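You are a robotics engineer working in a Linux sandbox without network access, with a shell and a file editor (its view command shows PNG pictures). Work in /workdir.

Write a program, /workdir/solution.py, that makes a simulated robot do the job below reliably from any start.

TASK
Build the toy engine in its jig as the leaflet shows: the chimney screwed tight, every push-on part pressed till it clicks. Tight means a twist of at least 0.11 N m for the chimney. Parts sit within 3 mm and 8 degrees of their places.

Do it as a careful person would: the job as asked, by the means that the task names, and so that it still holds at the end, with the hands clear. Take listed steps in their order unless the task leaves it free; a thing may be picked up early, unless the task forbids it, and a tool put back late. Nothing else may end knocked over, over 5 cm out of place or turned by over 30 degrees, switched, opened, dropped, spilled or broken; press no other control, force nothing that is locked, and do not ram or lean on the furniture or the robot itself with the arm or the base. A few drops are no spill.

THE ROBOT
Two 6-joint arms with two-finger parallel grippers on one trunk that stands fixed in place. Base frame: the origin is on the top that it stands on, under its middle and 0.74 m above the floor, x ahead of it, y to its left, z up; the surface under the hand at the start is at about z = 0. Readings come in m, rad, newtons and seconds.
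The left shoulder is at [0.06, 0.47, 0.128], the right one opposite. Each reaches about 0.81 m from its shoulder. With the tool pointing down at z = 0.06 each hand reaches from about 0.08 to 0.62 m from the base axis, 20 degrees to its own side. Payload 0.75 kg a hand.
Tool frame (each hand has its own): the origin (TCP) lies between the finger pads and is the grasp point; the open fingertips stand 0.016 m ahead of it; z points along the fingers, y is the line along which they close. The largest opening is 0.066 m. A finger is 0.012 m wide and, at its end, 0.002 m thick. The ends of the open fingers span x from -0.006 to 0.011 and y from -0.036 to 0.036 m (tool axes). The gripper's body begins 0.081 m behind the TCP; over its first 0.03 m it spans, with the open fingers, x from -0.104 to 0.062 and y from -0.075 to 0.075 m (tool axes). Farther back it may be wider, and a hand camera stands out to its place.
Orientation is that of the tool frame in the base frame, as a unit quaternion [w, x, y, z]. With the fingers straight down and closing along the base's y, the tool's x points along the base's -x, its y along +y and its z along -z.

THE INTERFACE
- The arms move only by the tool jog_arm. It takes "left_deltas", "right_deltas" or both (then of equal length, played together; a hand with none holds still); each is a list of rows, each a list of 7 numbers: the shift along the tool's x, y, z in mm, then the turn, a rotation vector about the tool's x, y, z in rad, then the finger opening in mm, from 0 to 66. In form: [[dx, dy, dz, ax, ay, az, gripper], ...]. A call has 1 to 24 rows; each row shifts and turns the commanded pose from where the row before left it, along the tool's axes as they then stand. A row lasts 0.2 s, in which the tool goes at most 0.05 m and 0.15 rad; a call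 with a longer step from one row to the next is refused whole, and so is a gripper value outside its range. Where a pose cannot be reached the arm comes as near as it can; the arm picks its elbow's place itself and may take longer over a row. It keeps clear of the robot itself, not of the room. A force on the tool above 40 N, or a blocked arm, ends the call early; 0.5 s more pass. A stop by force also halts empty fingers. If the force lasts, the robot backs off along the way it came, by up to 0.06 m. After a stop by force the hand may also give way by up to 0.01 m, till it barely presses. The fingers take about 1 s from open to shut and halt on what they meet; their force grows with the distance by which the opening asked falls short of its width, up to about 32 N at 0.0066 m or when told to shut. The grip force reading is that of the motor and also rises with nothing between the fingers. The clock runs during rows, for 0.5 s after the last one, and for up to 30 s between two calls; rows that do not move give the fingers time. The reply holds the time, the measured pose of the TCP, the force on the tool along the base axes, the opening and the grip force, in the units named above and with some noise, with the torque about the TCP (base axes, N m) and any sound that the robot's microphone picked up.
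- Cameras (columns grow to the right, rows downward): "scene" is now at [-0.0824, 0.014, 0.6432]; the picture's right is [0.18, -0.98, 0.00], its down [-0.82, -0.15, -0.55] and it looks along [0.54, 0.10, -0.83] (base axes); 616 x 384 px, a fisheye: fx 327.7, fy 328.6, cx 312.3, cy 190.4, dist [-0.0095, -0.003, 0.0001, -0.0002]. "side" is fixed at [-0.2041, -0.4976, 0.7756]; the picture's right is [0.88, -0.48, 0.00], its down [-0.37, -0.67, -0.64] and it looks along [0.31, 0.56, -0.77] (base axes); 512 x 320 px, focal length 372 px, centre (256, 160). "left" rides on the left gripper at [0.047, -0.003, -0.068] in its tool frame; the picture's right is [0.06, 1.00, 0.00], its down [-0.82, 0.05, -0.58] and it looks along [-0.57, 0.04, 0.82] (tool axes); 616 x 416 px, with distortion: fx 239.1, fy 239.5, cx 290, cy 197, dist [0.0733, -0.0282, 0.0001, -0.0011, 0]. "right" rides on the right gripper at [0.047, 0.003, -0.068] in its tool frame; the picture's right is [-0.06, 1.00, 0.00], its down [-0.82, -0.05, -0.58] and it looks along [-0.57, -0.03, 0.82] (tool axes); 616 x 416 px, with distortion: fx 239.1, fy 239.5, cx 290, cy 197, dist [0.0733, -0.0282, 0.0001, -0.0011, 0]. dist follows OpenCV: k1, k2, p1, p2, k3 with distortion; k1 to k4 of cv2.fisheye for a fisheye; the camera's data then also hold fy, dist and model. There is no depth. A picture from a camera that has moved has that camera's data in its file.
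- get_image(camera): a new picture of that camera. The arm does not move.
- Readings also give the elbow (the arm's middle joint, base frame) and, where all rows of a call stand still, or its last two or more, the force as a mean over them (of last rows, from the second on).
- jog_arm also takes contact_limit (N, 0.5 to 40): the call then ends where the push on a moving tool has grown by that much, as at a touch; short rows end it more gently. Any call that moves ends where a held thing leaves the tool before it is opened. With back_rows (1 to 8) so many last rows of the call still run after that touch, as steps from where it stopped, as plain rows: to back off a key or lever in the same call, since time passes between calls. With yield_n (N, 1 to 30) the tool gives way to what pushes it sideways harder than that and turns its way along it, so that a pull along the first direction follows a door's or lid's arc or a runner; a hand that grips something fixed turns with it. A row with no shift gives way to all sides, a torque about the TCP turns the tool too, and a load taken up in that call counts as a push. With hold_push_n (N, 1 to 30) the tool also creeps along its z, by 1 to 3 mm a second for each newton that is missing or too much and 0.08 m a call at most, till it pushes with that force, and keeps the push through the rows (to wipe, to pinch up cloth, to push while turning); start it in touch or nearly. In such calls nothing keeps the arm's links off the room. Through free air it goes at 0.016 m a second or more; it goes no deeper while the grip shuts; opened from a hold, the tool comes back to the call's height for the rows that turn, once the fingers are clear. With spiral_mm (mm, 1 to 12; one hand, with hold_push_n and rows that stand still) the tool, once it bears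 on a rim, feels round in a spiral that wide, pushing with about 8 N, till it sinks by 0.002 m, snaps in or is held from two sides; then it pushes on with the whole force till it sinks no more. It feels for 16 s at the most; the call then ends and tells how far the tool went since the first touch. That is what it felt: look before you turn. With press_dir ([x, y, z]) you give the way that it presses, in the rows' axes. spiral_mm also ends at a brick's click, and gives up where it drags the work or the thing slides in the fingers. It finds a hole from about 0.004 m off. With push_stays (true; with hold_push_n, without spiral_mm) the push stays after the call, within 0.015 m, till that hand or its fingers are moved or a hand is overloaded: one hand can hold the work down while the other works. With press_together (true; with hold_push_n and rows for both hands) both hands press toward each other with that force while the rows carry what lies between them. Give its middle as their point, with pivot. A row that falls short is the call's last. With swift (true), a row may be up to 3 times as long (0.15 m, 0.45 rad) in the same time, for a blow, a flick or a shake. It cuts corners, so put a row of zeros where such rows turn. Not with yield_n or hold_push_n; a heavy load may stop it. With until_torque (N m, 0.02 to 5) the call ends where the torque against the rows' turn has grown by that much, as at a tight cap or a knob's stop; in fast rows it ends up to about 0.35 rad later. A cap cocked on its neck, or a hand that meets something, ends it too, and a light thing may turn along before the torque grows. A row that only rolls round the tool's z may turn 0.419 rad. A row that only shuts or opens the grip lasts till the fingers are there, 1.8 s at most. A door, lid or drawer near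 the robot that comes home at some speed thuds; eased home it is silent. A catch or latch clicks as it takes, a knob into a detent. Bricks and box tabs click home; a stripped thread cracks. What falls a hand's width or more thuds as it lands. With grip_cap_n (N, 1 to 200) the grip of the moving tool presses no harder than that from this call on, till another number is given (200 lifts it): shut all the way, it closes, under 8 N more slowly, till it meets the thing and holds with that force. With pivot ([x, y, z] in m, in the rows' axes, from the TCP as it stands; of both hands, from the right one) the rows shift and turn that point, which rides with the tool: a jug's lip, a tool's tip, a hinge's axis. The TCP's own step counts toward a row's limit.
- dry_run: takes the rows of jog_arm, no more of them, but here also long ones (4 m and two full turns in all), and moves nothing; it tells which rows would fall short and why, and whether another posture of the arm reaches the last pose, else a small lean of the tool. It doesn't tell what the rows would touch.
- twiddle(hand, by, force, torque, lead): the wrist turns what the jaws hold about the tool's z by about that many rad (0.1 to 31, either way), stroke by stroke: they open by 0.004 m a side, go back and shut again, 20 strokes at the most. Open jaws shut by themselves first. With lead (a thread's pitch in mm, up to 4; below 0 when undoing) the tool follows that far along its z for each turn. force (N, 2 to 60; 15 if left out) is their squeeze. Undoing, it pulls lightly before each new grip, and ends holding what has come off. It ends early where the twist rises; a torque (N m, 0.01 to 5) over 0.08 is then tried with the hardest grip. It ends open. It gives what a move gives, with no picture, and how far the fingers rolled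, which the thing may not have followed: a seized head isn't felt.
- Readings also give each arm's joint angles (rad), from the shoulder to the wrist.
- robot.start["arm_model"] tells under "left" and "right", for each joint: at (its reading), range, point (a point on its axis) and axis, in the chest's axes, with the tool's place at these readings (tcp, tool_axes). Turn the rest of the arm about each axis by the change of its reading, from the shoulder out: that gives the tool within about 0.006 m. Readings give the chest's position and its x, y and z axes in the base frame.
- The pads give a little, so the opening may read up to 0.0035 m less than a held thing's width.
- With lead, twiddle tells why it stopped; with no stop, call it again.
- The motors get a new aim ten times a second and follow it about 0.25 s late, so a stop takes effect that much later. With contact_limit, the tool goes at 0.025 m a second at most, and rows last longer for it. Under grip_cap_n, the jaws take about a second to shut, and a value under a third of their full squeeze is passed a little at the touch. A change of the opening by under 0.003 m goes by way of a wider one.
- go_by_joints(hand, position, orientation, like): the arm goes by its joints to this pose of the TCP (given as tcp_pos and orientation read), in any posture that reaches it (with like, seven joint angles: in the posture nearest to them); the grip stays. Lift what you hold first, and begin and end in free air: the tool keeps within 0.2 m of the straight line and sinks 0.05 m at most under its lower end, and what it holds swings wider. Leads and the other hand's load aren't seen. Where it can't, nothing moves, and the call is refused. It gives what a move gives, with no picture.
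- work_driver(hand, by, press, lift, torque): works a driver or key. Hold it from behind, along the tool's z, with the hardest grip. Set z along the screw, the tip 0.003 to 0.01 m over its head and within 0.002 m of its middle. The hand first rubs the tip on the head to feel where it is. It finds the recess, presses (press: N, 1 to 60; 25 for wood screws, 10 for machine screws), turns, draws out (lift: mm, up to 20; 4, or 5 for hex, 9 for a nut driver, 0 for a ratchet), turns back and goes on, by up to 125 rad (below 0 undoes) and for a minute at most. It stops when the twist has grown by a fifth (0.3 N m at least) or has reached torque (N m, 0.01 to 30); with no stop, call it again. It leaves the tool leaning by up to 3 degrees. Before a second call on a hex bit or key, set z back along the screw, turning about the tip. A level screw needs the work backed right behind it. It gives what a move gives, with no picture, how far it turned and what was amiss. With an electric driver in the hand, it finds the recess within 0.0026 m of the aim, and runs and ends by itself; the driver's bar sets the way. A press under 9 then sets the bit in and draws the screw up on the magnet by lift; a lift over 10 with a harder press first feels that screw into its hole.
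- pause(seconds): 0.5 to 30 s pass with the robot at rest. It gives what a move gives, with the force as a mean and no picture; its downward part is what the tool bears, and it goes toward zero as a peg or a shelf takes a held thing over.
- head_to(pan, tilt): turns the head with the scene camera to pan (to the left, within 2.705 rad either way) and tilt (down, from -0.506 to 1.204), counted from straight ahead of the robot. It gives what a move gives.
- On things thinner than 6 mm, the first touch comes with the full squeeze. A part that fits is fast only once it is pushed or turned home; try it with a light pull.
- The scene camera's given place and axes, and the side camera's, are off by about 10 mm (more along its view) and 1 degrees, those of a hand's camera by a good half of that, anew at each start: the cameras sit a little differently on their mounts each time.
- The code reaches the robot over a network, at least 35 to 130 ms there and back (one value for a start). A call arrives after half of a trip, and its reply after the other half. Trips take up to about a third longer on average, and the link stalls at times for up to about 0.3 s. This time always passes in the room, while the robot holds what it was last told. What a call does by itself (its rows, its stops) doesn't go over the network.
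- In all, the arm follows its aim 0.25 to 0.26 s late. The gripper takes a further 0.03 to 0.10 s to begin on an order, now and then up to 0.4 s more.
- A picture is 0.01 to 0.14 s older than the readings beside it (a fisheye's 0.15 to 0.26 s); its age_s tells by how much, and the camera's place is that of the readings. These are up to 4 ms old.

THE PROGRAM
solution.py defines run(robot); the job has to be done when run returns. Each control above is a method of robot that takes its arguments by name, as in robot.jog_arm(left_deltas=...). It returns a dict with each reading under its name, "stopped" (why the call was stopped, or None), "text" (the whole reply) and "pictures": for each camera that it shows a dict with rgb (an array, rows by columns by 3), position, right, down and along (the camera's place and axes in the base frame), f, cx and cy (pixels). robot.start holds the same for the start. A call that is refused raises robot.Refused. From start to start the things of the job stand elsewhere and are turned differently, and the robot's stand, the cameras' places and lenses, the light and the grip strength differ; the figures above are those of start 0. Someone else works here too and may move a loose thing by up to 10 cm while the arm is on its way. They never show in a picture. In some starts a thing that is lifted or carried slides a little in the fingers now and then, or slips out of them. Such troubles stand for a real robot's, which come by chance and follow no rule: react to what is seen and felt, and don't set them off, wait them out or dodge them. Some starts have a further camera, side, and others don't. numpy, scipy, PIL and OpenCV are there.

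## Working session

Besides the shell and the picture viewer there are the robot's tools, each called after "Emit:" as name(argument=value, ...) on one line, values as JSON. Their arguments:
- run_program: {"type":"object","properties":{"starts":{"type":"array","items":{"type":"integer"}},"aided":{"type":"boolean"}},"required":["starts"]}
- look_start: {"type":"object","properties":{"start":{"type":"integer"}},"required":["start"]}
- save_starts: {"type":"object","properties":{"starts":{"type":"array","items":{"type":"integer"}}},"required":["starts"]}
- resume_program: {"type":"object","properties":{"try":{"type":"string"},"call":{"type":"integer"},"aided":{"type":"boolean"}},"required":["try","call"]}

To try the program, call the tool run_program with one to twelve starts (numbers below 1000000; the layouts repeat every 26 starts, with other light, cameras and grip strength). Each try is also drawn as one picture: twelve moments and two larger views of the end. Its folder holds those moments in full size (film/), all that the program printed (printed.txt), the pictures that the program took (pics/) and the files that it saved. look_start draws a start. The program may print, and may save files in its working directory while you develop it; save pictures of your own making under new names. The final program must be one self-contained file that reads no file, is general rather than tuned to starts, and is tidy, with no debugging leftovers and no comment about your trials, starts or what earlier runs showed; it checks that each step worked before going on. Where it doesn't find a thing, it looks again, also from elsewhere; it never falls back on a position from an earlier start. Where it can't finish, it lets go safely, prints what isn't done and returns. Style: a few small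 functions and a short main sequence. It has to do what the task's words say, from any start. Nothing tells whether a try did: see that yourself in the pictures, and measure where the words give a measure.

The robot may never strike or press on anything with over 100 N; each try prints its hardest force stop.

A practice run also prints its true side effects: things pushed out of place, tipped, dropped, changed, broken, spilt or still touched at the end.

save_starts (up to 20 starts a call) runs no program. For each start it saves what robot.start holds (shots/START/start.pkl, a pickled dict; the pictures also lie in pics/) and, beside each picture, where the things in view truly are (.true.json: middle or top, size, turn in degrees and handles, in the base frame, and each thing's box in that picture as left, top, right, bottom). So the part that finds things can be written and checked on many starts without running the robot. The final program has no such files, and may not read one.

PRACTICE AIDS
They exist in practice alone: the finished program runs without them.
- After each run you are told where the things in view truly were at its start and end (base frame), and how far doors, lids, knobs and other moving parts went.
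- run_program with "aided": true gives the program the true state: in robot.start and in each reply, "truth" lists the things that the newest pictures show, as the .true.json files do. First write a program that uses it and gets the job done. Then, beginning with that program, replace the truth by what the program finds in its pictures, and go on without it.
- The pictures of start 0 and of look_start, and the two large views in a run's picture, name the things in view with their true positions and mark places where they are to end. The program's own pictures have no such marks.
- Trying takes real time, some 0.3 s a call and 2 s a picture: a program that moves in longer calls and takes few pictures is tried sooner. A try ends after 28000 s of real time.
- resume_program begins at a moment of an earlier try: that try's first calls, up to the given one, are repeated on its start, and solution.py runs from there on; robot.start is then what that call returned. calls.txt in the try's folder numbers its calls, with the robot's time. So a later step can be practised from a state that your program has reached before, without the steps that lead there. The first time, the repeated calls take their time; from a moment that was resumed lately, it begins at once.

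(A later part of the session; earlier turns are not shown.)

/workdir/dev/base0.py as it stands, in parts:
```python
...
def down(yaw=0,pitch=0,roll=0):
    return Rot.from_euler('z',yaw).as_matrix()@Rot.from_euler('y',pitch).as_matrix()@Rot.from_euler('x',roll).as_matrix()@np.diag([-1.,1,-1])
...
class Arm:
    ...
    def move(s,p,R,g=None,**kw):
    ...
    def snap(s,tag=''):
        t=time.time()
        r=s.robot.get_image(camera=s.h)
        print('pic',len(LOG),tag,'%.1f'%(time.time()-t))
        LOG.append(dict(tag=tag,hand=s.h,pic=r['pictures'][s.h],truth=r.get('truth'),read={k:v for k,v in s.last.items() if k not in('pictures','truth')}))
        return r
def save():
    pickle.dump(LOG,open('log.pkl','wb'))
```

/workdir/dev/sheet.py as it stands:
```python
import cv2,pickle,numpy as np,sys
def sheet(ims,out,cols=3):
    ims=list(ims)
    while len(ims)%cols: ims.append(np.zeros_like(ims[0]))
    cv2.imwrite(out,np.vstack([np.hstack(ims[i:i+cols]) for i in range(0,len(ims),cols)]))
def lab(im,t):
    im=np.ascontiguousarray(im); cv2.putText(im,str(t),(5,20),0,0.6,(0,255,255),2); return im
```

View /tmp/a.png

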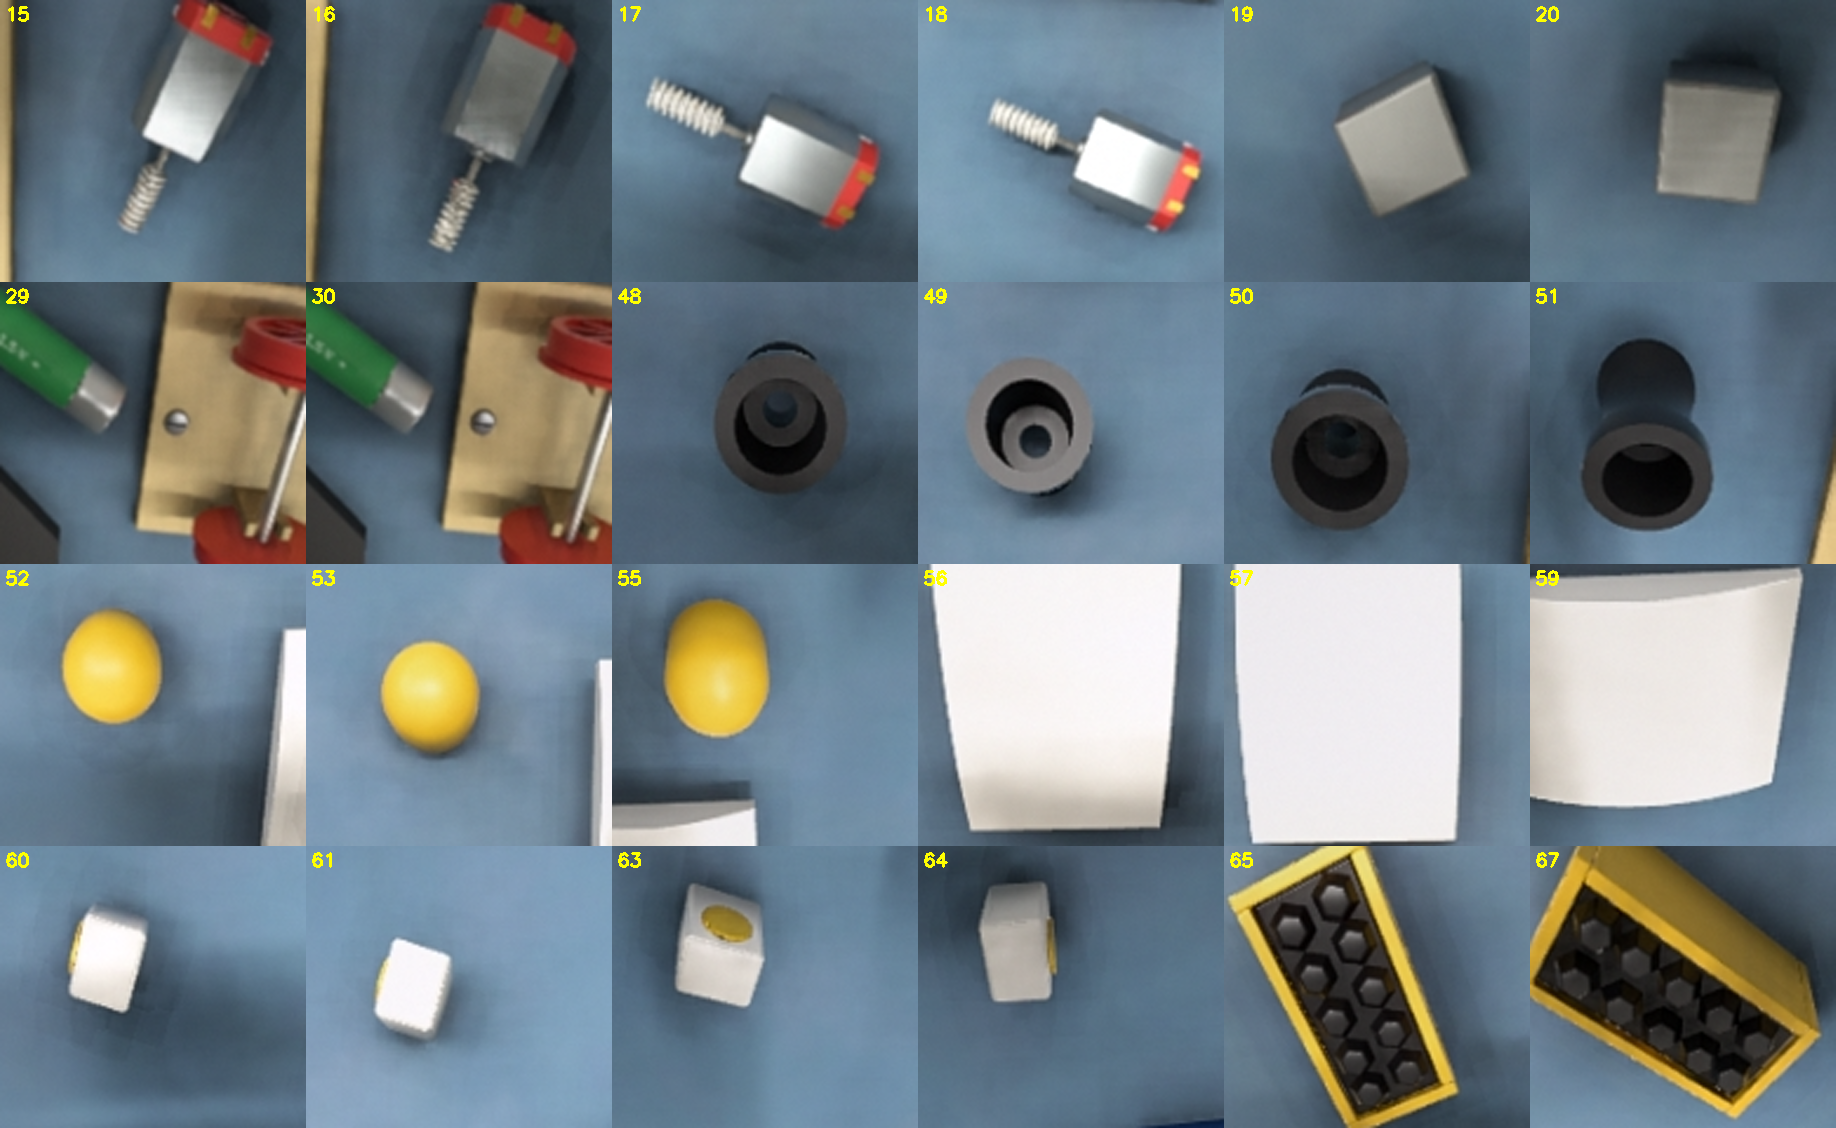

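View /tmp/b.png

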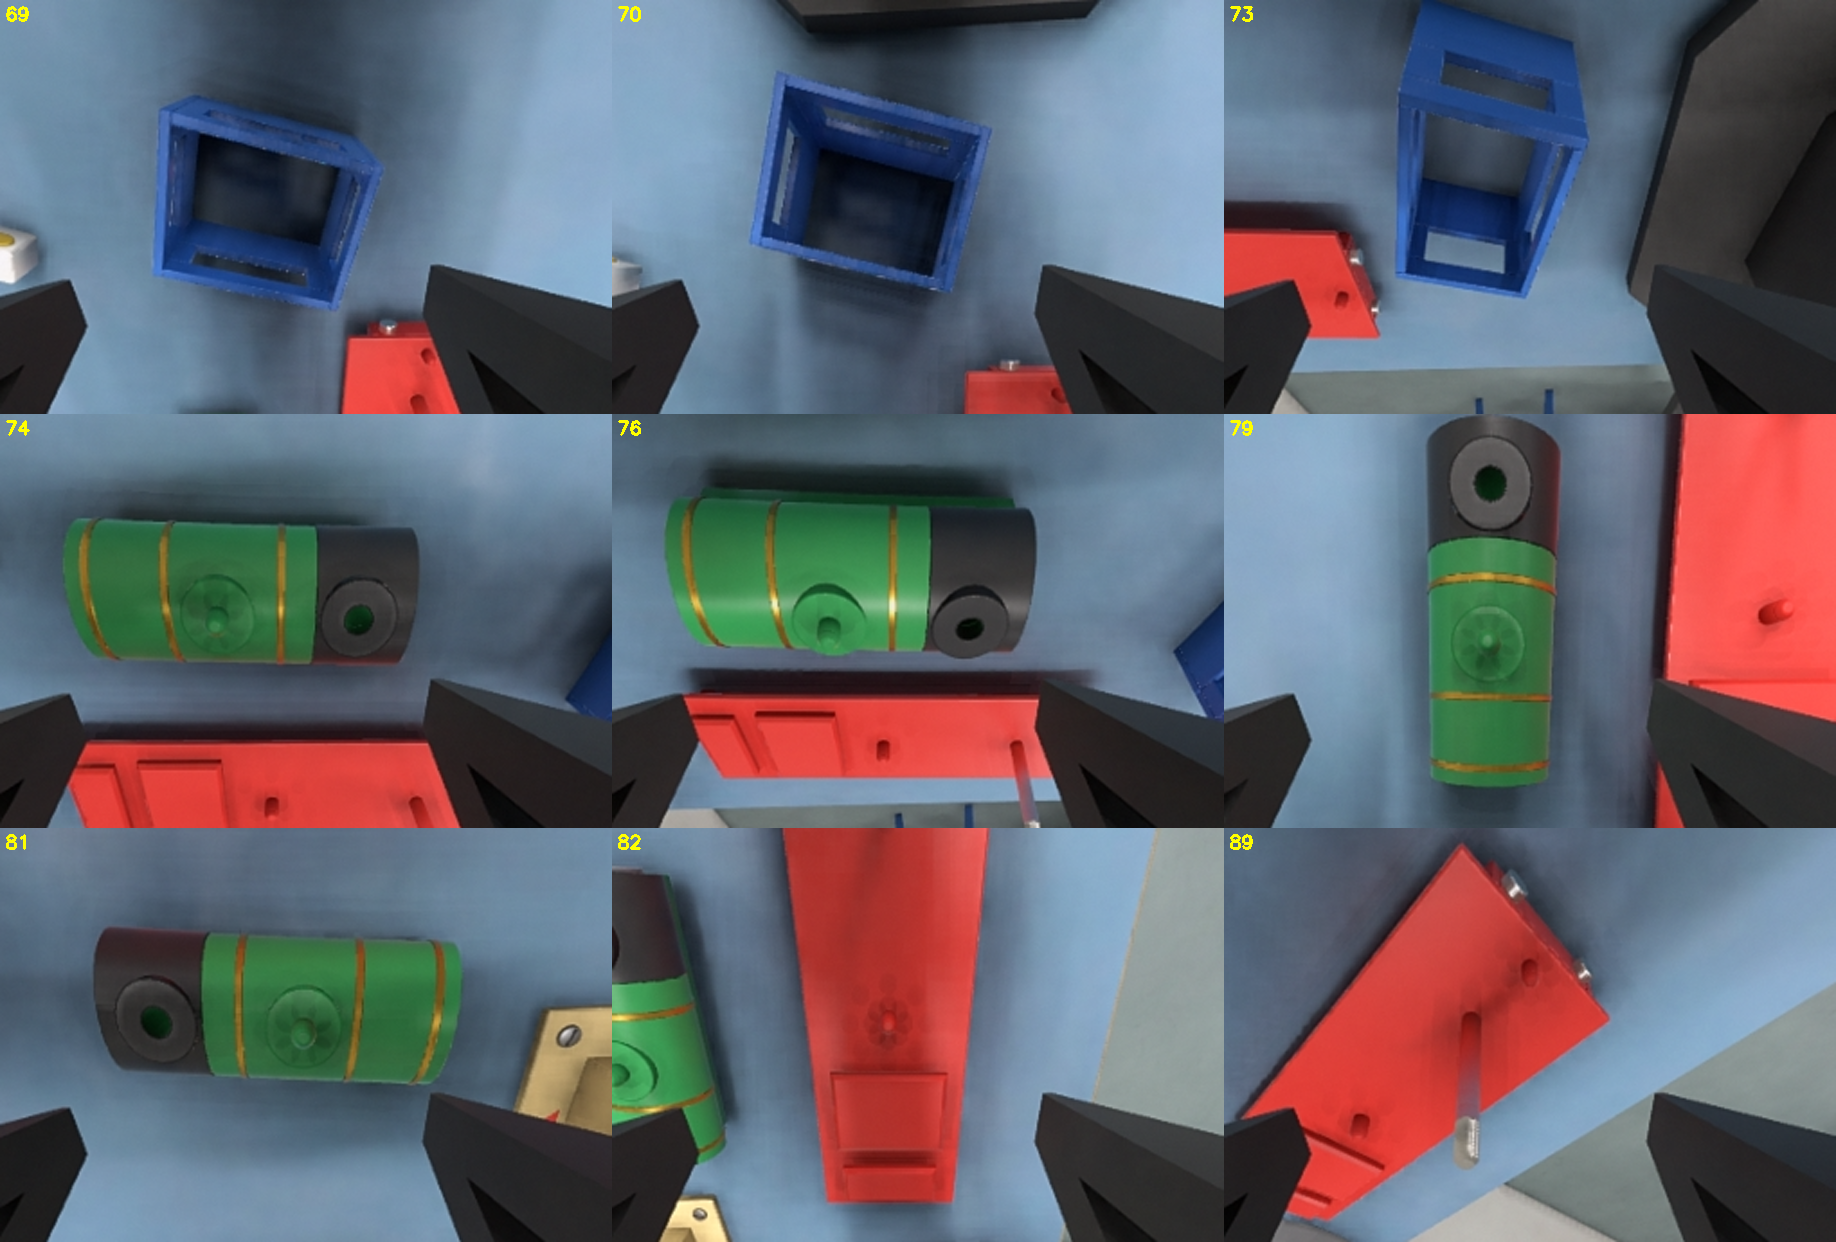

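```bash
cd /workdir
cat > solution.py <<'E'
import sys; sys.path.insert(0,'/workdir/dev')
from base0 import *
def run(robot):
    L=Arm(robot,'left');Rr=Arm(robot,'right')
    L.move([0.2,0.25,0.16],down(-1.0))
    Rr.move([0.2,-0.3,0.2],down(1.0))
    L.move([0.15,0.12,0.12],down(-1.57))
    for g in (66,50,34,18,2):
        L.move(L.p,L.R,g); robot.pause(seconds=1); L.move(L.p,L.R,g); L.snap('g%d'%g)
    L.move([0.2,0.3,0.2],down(-1.0),66)
    Rr.move([0.15,-0.08,0.12],down(1.57))
    for g in (66,50,34,18,2):
        Rr.move(Rr.p,Rr.R,g); robot.pause(seconds=1); Rr.move(Rr.p,Rr.R,g); Rr.snap('g%d'%g)
    save()
E
python - <<'E'
import sys; sys.path.insert(0,'/workdir/dev')
from sheet import *
ims=[]
for h in ('left','right'):
    out=np.full((416,616,3),255,np.uint8); acc=0
    for s in range(26):
        d=pickle.load(open(f'/workdir/shots/{s}/start.pkl','rb'))
        acc=acc+(d['pictures'][h]['rgb'].max(2)<75)/26
    ims.append(cv2.applyColorMap((acc*255).astype(np.uint8),cv2.COLORMAP_JET))
sheet(ims,'/tmp/a.png',2)
E
```

```text
(no output)
```

View /tmp/a.png

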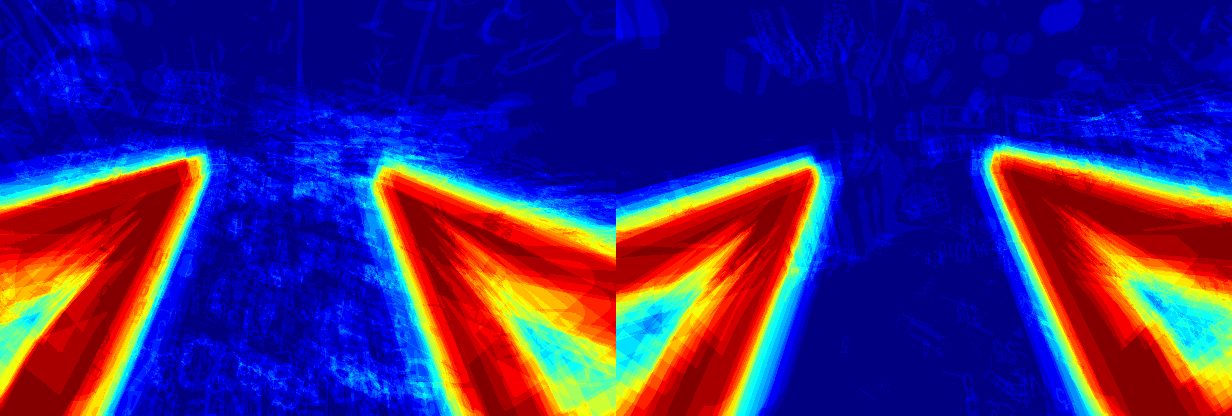

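Emit:
run_program(starts=[1,2,3], aided=true)

```text
start 1: the program ran to its end; ended at 45 s after 45 calls; force stops 0; side effects: none; picture: runs/007_start1/film.png
truly, at the start (base frame, m): engine chassis middle [0.047, 0.25, 0.012], turned -106.0 degrees; geared wheelset middle [0.14, 0.26, 0.026], turned -90.0 degrees; plain wheelset middle [0.14, 0.312, 0.026], turned -90.0 degrees; plain wheelset middle [0.14, 0.208, 0.026], turned -90.0 degrees; engine motor middle [0.258, 0.106, 0.008], turned -107.0 degrees; ballast weight middle [0.226, 0.245, 0.011], turned -91.0 degrees; green boiler middle [0.138, -0.153, 0.025], turned -100.0 degrees; green cell middle [0.214, 0.332, 0.007], turned -80.0 degrees; red footplate middle [0.05, -0.241, 0.035], turned -97.0 degrees; chimney middle [0.315, -0.065, 0.015], turned -67.0 degrees; yellow dome middle [0.268, -0.112, 0.009], turned -70.0 degrees; headlamp middle [0.137, -0.249, 0.009], turned -125.0 degrees; blue cab middle [0.209, -0.303, 0.022], turned -109.0 degrees; cab roof middle [0.366, -0.165, 0.007], turned -81.0 degrees; coal bunker middle [0.337, -0.237, 0.012], turned -123.0 degrees; engine leaflet middle [0.461, 0.136, 0.133], turned -95.0 degrees
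truly, at the end (base frame, m): engine chassis middle [0.047, 0.25, 0.012], turned -106.0 degrees; geared wheelset middle [0.14, 0.26, 0.026], turned -90.0 degrees; plain wheelset middle [0.14, 0.312, 0.026], turned -90.0 degrees; plain wheelset middle [0.14, 0.208, 0.026], turned -90.0 degrees; engine motor middle [0.258, 0.106, 0.008], turned -107.0 degrees; ballast weight middle [0.226, 0.245, 0.011], turned -91.0 degrees; green boiler middle [0.138, -0.153, 0.025], turned -100.0 degrees; green cell middle [0.214, 0.332, 0.007], turned -80.0 degrees; red footplate middle [0.05, -0.241, 0.035], turned -97.0 degrees; chimney middle [0.315, -0.065, 0.015], turned -67.0 degrees; yellow dome middle [0.268, -0.112, 0.009], turned -70.0 degrees; headlamp middle [0.137, -0.249, 0.009], turned -125.0 degrees; blue cab middle [0.209, -0.303, 0.022], turned -109.0 degrees; cab roof middle [0.366, -0.165, 0.007], turned -81.0 degrees; coal bunker middle [0.337, -0.237, 0.012], turned -123.0 degrees; engine leaflet middle [0.461, 0.136, 0.133], turned -95.0 degrees
move left [0.2  0.25 0.16] err [ 1.9 -1.1 -0.6] [ 0.1 -0.1  0.5] None t 1.3 [2.3, -4.5, 1.1]
move right [ 0.2 -0.3  0.2] err [1.7 2.1 0.5] [ 0.2 -0.3 -0.7] None t 1.3 [2.5, 3.2, 1.2]
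move left [0.15 0.12 0.12] err [0.4 2.4 1.1] [ 0.4 -0.2  0.6] None t 1.0 [-1.7, 5.4, -0.3]
move left [0.15 0.12 0.12] err [0.6 1.7 0.9] [ 0.4 -0.2  0.4] None t 1.1 [-0.9, 5.4, 0.1]
move left [0.15 0.12 0.12] err [0.8 1.2 1.2] [ 0.2 -0.4  0.4] None t 0.7 [-1.0, 4.1, -0.4]
pic 0 g66 0.9
move left [0.15 0.12 0.12] err [0.7 1.1 1.2] [ 0.3 -0.3 -0. ] None t 0.7 [-1.1, 5.8, 0.3]
move left [0.15 0.12 0.12] err [0.8 0.6 1.4] [ 0.3 -0.3 -0. ] None t 1.0 [-1.2, 3.7, -0.4]
pic 1 g50 1.0
move left [0.15 0.12 0.12] err [1.3 0.5 1.4] [ 0.2 -0.4 -0. ] None t 0.6 [-0.5, 3.7, 0.3]
move left [0.15 0.12 0.12] err [1.3 0.3 1.4] [ 0.2 -0.4 -0. ] None t 0.6 [-1.8, 3.3, 0.3]
pic 2 g34 0.8
move left [0.15 0.12 0.12] err [ 1.2 -0.5  1.4] [ 0.  -0.3 -0. ] None t 0.8 [-1.0, 0.1, 1.4]
move left [0.15 0.12 0.12] err [ 1.2 -0.5  1.2] [ 0.  -0.3 -0. ] None t 0.5 [0.3, 0.7, 1.3]
pic 3 g18 0.8
move left [0.15 0.12 0.12] err [ 1.5 -0.5  1.2] [ 0.2 -0.5 -0. ] None t 0.6 [-0.8, 1.8, 0.1]
move left [0.15 0.12 0.12] err [ 1.5 -0.6  1.2] [ 0.2 -0.5 -0. ] None t 1.0 [1.0, 0.4, -0.1]
pic 4 g2 0.7
move left [0.2 0.3 0.2] err [ 0.9 -2.1  0. ] [-0.5 -0.6 -0.1] None t 1.1 [2.6, -3.5, 2.1]
move right [ 0.15 -0.08  0.12] err [ 1.4 -4.   0.8] [-0.4 -0.6 -0.6] None t 1.1 [-1.0, -5.7, -0.5]
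move right [ 0.15 -0.08  0.12] err [ 1.3 -3.2  0.6] [-0.4 -0.6 -0.6] None t 0.5 [-1.3, -5.5, -0.7]
move right [ 0.15 -0.08  0.12] err [ 1.4 -2.7  0.8] [-0.2 -0.6 -0.4] None t 0.5 [-0.9, -5.8, 0.7]
pic 5 g66 0.7
move right [ 0.15 -0.08  0.12] err [ 1.2 -2.3  0.9] [-0.2 -0.5  0. ] None t 0.8 [-1.2, -4.8, -0.4]
move right [ 0.15 -0.08  0.12] err [ 1.4 -2.   0.9] [-0.2 -0.5  0. ] None t 1.0 [-1.5, -4.2, -1.3]
pic 6 g50 0.8
move right [ 0.15 -0.08  0.12] err [ 1.4 -2.1  0.4] [-0.3 -0.5  0. ] None t 0.6 [-1.6, -6.2, -1.0]
move right [ 0.15 -0.08  0.12] err [ 1.5 -1.8  0.5] [-0.3 -0.5  0. ] None t 0.5 [-0.8, -4.7, -1.4]
pic 7 g34 0.8
move right [ 0.15 -0.08  0.12] err [ 1.8 -1.5  0.6] [-0.3 -0.5 -0. ] None t 0.8 [-1.4, -3.4, 0.4]
move right [ 0.15 -0.08  0.12] err [ 1.8 -1.3  0.6] [-0.3 -0.5 -0. ] None t 0.6 [-0.9, -2.5, 0.5]
pic 8 g18 0.9
move right [ 0.15 -0.08  0.12] err [ 1.7 -1.8  0.7] [-0.3 -0.5 -0.1] None t 0.6 [-0.4, -5.3, -1.4]
move right [ 0.15 -0.08  0.12] err [ 1.8 -1.5  0.9] [-0.3 -0.5 -0.1] None t 1.1 [0.2, -4.5, -1.3]
pic 9 g2 0.8

start 2: the program ran to its end; ended at 46 s after 45 calls; force stops 0; side effects: none; picture: runs/007_start2/film.png
truly, at the start (base frame, m): engine chassis middle [0.042, 0.286, 0.012], turned -69.0 degrees; geared wheelset middle [0.14, 0.26, 0.026], turned -90.0 degrees; plain wheelset middle [0.14, 0.312, 0.026], turned -90.0 degrees; plain wheelset middle [0.14, 0.208, 0.026], turned -90.0 degrees; engine motor middle [0.258, 0.2, 0.008], turned -78.0 degrees; ballast weight middle [0.21, 0.261, 0.011], turned -57.0 degrees; green boiler middle [0.086, -0.057, 0.025], turned -85.0 degrees; green cell middle [0.223, 0.336, 0.007], turned -119.0 degrees; red footplate middle [0.036, -0.231, 0.035], turned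 -114.0 degrees; chimney middle [0.218, -0.135, 0.015], turned -59.0 degrees; yellow dome middle [0.332, -0.196, 0.009], turned -84.0 degrees; headlamp middle [0.247, -0.244, 0.009], turned -107.0 degrees; blue cab middle [0.152, -0.197, 0.022], turned -116.0 degrees; cab roof middle [0.297, -0.108, 0.007], turned -119.0 degrees; coal bunker middle [0.352, -0.246, 0.012], turned -118.0 degrees; engine leaflet middle [0.452, 0.103, 0.133], turned -91.0 degrees
truly, at the end (base frame, m): engine chassis middle [0.042, 0.286, 0.012], turned -69.0 degrees; geared wheelset middle [0.14, 0.26, 0.026], turned -90.0 degrees; plain wheelset middle [0.14, 0.312, 0.026], turned -90.0 degrees; plain wheelset middle [0.14, 0.208, 0.026], turned -90.0 degrees; engine motor middle [0.258, 0.2, 0.008], turned -78.0 degrees; ballast weight middle [0.21, 0.261, 0.011], turned -57.0 degrees; green boiler middle [0.086, -0.057, 0.025], turned -85.0 degrees; green cell middle [0.223, 0.336, 0.007], turned -119.0 degrees; red footplate middle [0.036, -0.231, 0.035], turned -114.0 degrees; chimney middle [0.218, -0.135, 0.015], turned -59.0 degrees; yellow dome middle [0.332, -0.196, 0.009], turned -84.0 degrees; headlamp middle [0.247, -0.244, 0.009], turned -107.0 degrees; blue cab middle [0.152, -0.197, 0.022], turned -116.0 degrees; cab roof middle [0.297, -0.108, 0.007], turned -119.0 degrees; coal bunker middle [0.352, -0.246, 0.012], turned -118.0 degrees; engine leaflet middle [0.452, 0.103, 0.133], turned -91.0 degrees
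0.25 0.16] err [1.8 0.8 1. ] [ 0.8 -0.3  0.4] None t 1.4 [2.1, -4.9, 2.1]
move right [ 0.2 -0.3  0.2] err [2.4 2.  0.3] [ 0.5 -0.5 -0.1] None t 1.4 [3.8, 4.1, 1.8]
move left [0.15 0.12 0.12] err [ 1.   2.  -2.2] [ 0.9 -0.6  0.6] None t 1.1 [-0.2, 4.7, -0.8]
move left [0.15 0.12 0.12] err [ 1.   1.1 -2.5] [ 0.6 -0.6  0.4] None t 1.7 [-1.0, 2.6, 0.7]
move left [0.15 0.12 0.12] err [ 1.   0.8 -2.5] [ 0.6 -0.6  0.4] None t 0.5 [0.4, 0.8, 0.7]
pic 0 g66 1.1
move left [0.15 0.12 0.12] err [ 1.   0.7 -2.4] [ 0.6 -0.6  0.3] None t 0.9 [-0.8, 4.1, -0.1]
move left [0.15 0.12 0.12] err [ 1.1  0.4 -2. ] [ 0.5 -0.6  0.3] None t 1.1 [-0.9, 3.3, -0.5]
pic 1 g50 0.8
move left [0.15 0.12 0.12] err [ 1.   0.4 -2. ] [ 0.5 -0.6  0.3] None t 0.8 [0.0, 0.5, 0.7]
move left [0.15 0.12 0.12] err [ 0.9  0.3 -2.1] [ 0.5 -0.6  0.3] None t 0.5 [-0.4, 1.4, 0.6]
pic 2 g34 0.8
move left [0.15 0.12 0.12] err [ 0.9  0.2 -2.1] [ 0.5 -0.6  0.3] None t 0.8 [0.7, 0.9, 0.4]
move left [0.15 0.12 0.12] err [ 0.8  0.2 -2.1] [ 0.5 -0.6  0.3] None t 0.5 [0.5, 1.0, -0.1]
pic 3 g18 1.0
move left [0.15 0.12 0.12] err [ 0.8  0.1 -2.1] [ 0.5 -0.6  0.3] None t 0.6 [-0.5, 0.3, 0.2]
move left [0.15 0.12 0.12] err [ 0.9  0.1 -2.2] [ 0.5 -0.6  0.3] None t 0.8 [-0.1, 1.0, -0.4]
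pic 4 g2 0.7
move left [0.2 0.3 0.2] err [-1.4 -3.9 -1. ] [ 0.2 -0.9 -0.1] None t 1.1 [2.9, -3.3, 0.8]
move right [ 0.15 -0.08  0.12] err [-1.  -3.9  1.4] [-0.1 -0.4 -0.4] None t 1.1 [-2.2, -6.0, 0.0]
move right [ 0.15 -0.08  0.12] err [-0.6 -2.7  0.8] [-0.1 -0.4 -0.4] None t 0.5 [-2.0, -5.7, -1.7]
move right [ 0.15 -0.08  0.12] err [-0.5 -2.   1.2] [-0.  -0.5 -0.4] None t 0.5 [-0.3, -5.3, -0.8]
pic 5 g66 0.8
move right [ 0.15 -0.08  0.12] err [-0.4 -1.8  1.3] [-0.  -0.5  0. ] None t 0.6 [-1.2, -4.4, 0.0]
move right [ 0.15 -0.08  0.12] err [-0.4 -1.6  1.6] [ 0.1 -0.6  0. ] None t 1.0 [-0.9, -3.6, 0.0]
pic 6 g50 0.8
move right [ 0.15 -0.08  0.12] err [-0.3 -1.5  1.7] [ 0.1 -0.6  0. ] None t 0.7 [-1.6, -5.1, -0.7]
move right [ 0.15 -0.08  0.12] err [-0.3 -1.1  1.9] [ 0.2 -0.5  0. ] None t 0.6 [-1.2, -4.8, -1.7]
pic 7 g34 0.8
move right [ 0.15 -0.08  0.12] err [-0.3 -0.9  1.8] [ 0.2 -0.5  0. ] None t 0.7 [-0.6, -2.0, -0.1]
move right [ 0.15 -0.08  0.12] err [-0.2 -0.7  1.9] [ 0.2 -0.5  0. ] None t 0.5 [0.1, -2.1, 0.2]
pic 8 g18 0.8
move right [ 0.15 -0.08  0.12] err [-0.1 -0.6  1.7] [ 0.2 -0.5 -0.1] None t 0.8 [-1.5, -5.3, -0.8]
move right [ 0.15 -0.08  0.12] err [-0.1 -0.4  1.8] [ 0.2 -0.5 -0.1] None t 1.1 [-0.7, -4.7, -0.1]
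pic 9 g2 0.7

start 3: the program ran to its end; ended at 43 s after 45 calls; force stops 0; side effects: none; picture: runs/007_start3/film.png
truly, at the start (base frame, m): engine chassis middle [0.018, 0.154, 0.012], turned -105.0 degrees; geared wheelset middle [0.14, 0.26, 0.026], turned -90.0 degrees; plain wheelset middle [0.14, 0.312, 0.026], turned -90.0 degrees; plain wheelset middle [0.14, 0.208, 0.026], turned -90.0 degrees; engine motor middle [0.347, 0.053, 0.008], turned -77.0 degrees; ballast weight middle [0.318, 0.227, 0.011], turned -75.0 degrees; green boiler middle [0.172, -0.162, 0.025], turned -101.0 degrees; green cell middle [0.302, 0.293, 0.007], turned -65.0 degrees; red footplate middle [0.042, -0.268, 0.035], turned -100.0 degrees; chimney middle [0.106, -0.136, 0.015], turned -122.0 degrees; yellow dome middle [0.329, -0.077, 0.009], turned -85.0 degrees; headlamp middle [0.235, -0.167, 0.009], turned -114.0 degrees; blue cab middle [0.197, -0.333, 0.022], turned -106.0 degrees; cab roof middle [0.298, -0.154, 0.007], turned -93.0 degrees; coal bunker middle [0.277, -0.262, 0.012], turned -79.0 degrees; engine leaflet middle [0.506, 0.029, 0.133], turned -86.0 degrees
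truly, at the end (base frame, m): engine chassis middle [0.018, 0.154, 0.012], turned -105.0 degrees; geared wheelset middle [0.14, 0.26, 0.026], turned -90.0 degrees; plain wheelset middle [0.14, 0.312, 0.026], turned -90.0 degrees; plain wheelset middle [0.14, 0.208, 0.026], turned -90.0 degrees; engine motor middle [0.347, 0.053, 0.008], turned -77.0 degrees; ballast weight middle [0.318, 0.227, 0.011], turned -75.0 degrees; green boiler middle [0.172, -0.162, 0.025], turned -101.0 degrees; green cell middle [0.302, 0.293, 0.007], turned -65.0 degrees; red footplate middle [0.042, -0.268, 0.035], turned -100.0 degrees; chimney middle [0.106, -0.136, 0.015], turned -122.0 degrees; yellow dome middle [0.329, -0.077, 0.009], turned -85.0 degrees; headlamp middle [0.235, -0.167, 0.009], turned -114.0 degrees; blue cab middle [0.197, -0.333, 0.022], turned -106.0 degrees; cab roof middle [0.298, -0.154, 0.007], turned -93.0 degrees; coal bunker middle [0.277, -0.262, 0.012], turned -79.0 degrees; engine leaflet middle [0.506, 0.029, 0.133], turned -86.0 degrees
move left [0.2  0.25 0.16] err [0.1 0.  0.5] [-0.1  0.1  0.6] None t 1.4 [3.2, -3.4, 1.4]
move right [ 0.2 -0.3  0.2] err [ 1.   0.3 -0.5] [-0.2 -0.3 -0.3] None t 1.3 [3.2, 3.5, 2.3]
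move left [0.15 0.12 0.12] err [0.1 3.4 0.7] [-0.2 -0.6  0.4] None t 1.3 [-1.4, 4.1, 0.5]
move left [0.15 0.12 0.12] err [0.  2.5 0.8] [-0.2 -0.6  0.1] None t 1.1 [-0.6, 4.2, -0.8]
move left [0.15 0.12 0.12] err [0.  2.2 0.9] [-0.3 -0.6  0.1] None t 0.6 [-0.6, 3.1, -1.2]
pic 0 g66 0.9
move left [0.15 0.12 0.12] err [0.1 2.  1. ] [-0.3 -0.6  0.1] None t 0.7 [-1.5, 4.2, 0.0]
move left [0.15 0.12 0.12] err [0.2 1.8 1. ] [-0.3 -0.6  0.1] None t 1.1 [-1.3, 3.1, -0.7]
pic 1 g50 0.8
move left [0.15 0.12 0.12] err [0.2 1.6 1. ] [-0.4 -0.6  0.1] None t 0.6 [-0.3, 0.4, 1.4]
move left [0.15 0.12 0.12] err [0.2 1.5 0.9] [-0.4 -0.6  0.1] None t 0.5 [0.8, 0.5, 1.0]
pic 2 g34 0.7
move left [0.15 0.12 0.12] err [0.1 1.9 1. ] [-0.2 -0.6  0.1] None t 0.6 [-0.6, 5.9, -1.6]
move left [0.15 0.12 0.12] err [0.2 1.7 1.2] [-0.2 -0.6  0.1] None t 0.6 [-1.0, 4.2, -1.0]
pic 3 g18 0.7
move left [0.15 0.12 0.12] err [0.2 1.4 1.2] [-0.3 -0.6  0.1] None t 0.6 [0.7, 0.3, 1.2]
move left [0.15 0.12 0.12] err [0.2 1.  1.2] [-0.3 -0.6  0.1] None t 0.5 [-0.2, 1.1, 0.9]
pic 4 g2 1.0
move left [0.2 0.3 0.2] err [ 1.1 -1.2 -0.3] [-0.4 -0.5 -0.2] None t 1.0 [2.6, -3.8, 1.1]
move right [ 0.15 -0.08  0.12] err [ 0.6 -5.1 -3.9] [-1.2 -0.6 -0.4] None t 1.0 [-0.1, -6.6, -1.2]
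move right [ 0.15 -0.08  0.12] err [ 1.  -3.2 -3.7] [-0.9 -0.6 -0.1] None t 0.5 [-0.9, -5.3, -1.4]
move right [ 0.15 -0.08  0.12] err [ 0.9 -2.2 -3.8] [-0.8 -0.6 -0.1] None t 0.8 [-1.1, -3.7, -1.4]
pic 5 g66 0.7
move right [ 0.15 -0.08  0.12] err [ 0.9 -2.  -3.8] [-0.8 -0.6 -0.1] None t 0.9 [-0.5, -4.2, -0.2]
move right [ 0.15 -0.08  0.12] err [ 1.  -1.8 -3.6] [-0.8 -0.6 -0.1] None t 0.5 [-0.9, -3.3, -0.7]
pic 6 g50 0.8
move right [ 0.15 -0.08  0.12] err [ 1.2 -1.8 -3.6] [-0.8 -0.6 -0.1] None t 0.6 [-0.7, -0.8, 0.4]
move right [ 0.15 -0.08  0.12] err [ 1.2 -1.7 -3.6] [-0.8 -0.6 -0.1] None t 0.6 [-0.1, -0.9, 1.0]
pic 7 g34 0.8
move right [ 0.15 -0.08  0.12] err [ 1.2 -1.7 -3.7] [-0.8 -0.6 -0.1] None t 0.6 [-0.6, -2.4, 1.2]
move right [ 0.15 -0.08  0.12] err [ 1.2 -1.6 -3.7] [-0.8 -0.6 -0.1] None t 0.5 [-0.1, -0.6, 0.2]
pic 8 g18 1.4
move right [ 0.15 -0.08  0.12] err [ 1.2 -1.5 -3.7] [-0.7 -0.6 -0.1] None t 0.8 [-0.4, -1.0, 0.2]
move right [ 0.15 -0.08  0.12] err [ 1.2 -1.4 -3.7] [-0.7 -0.7 -0.1] None t 0.5 [1.0, -1.3, 0.1]
pic 9 g2 0.7
```

```bash
cd /workdir && for s in 1 2 3; do stat -c '%y %n' runs/007_start$s/solution.py runs/007_start$s/log.pkl; done; python - <<'E'
import sys; sys.path.insert(0,'/workdir/dev')
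from sheet import *
L=pickle.load(open('/workdir/runs/007_start1/log.pkl','rb'))
print([l['read'][l['hand']+'_finger_gap'] for l in L])
def g(im): return (255*(im/255.)**0.55).astype(np.uint8)
def grid(im):
    im=np.ascontiguousarray(im)
    for x in range(0,616,50): cv2.putText(im,str(x),(int(x*1.5),12),0,.4,(0,0,255),1); im[:,int(x*1.5)][::6]=(0,0,255)
    for y in range(0,416,50): cv2.putText(im,str(y),(0,int(y*1.5)),0,.4,(0,0,255),1); im[int(y*1.5)][::6]=(0,0,255)
    return im
sheet([grid(cv2.resize(g(L[i]['pic']['rgb'][:,:,::-1]),None,fx=1.5,fy=1.5,interpolation=cv2.INTER_CUBIC)) for i in (0,2,3,4)],'/tmp/a.png',2)
E
```

```text
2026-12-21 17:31:01.159281154 +0000 runs/007_start1/solution.py
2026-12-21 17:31:42.055569784 +0000 runs/007_start1/log.pkl
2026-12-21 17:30:59.213144095 +0000 runs/007_start2/solution.py
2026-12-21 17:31:41.287569739 +0000 runs/007_start2/log.pkl
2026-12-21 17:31:02.118875186 +0000 runs/007_start3/solution.py
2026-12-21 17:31:41.615569758 +0000 runs/007_start3/log.pkl
[0.0659, 0.05, 0.0341, 0.0181, 0.0019, 0.066, 0.0498, 0.034, 0.0181, 0.0017]
```

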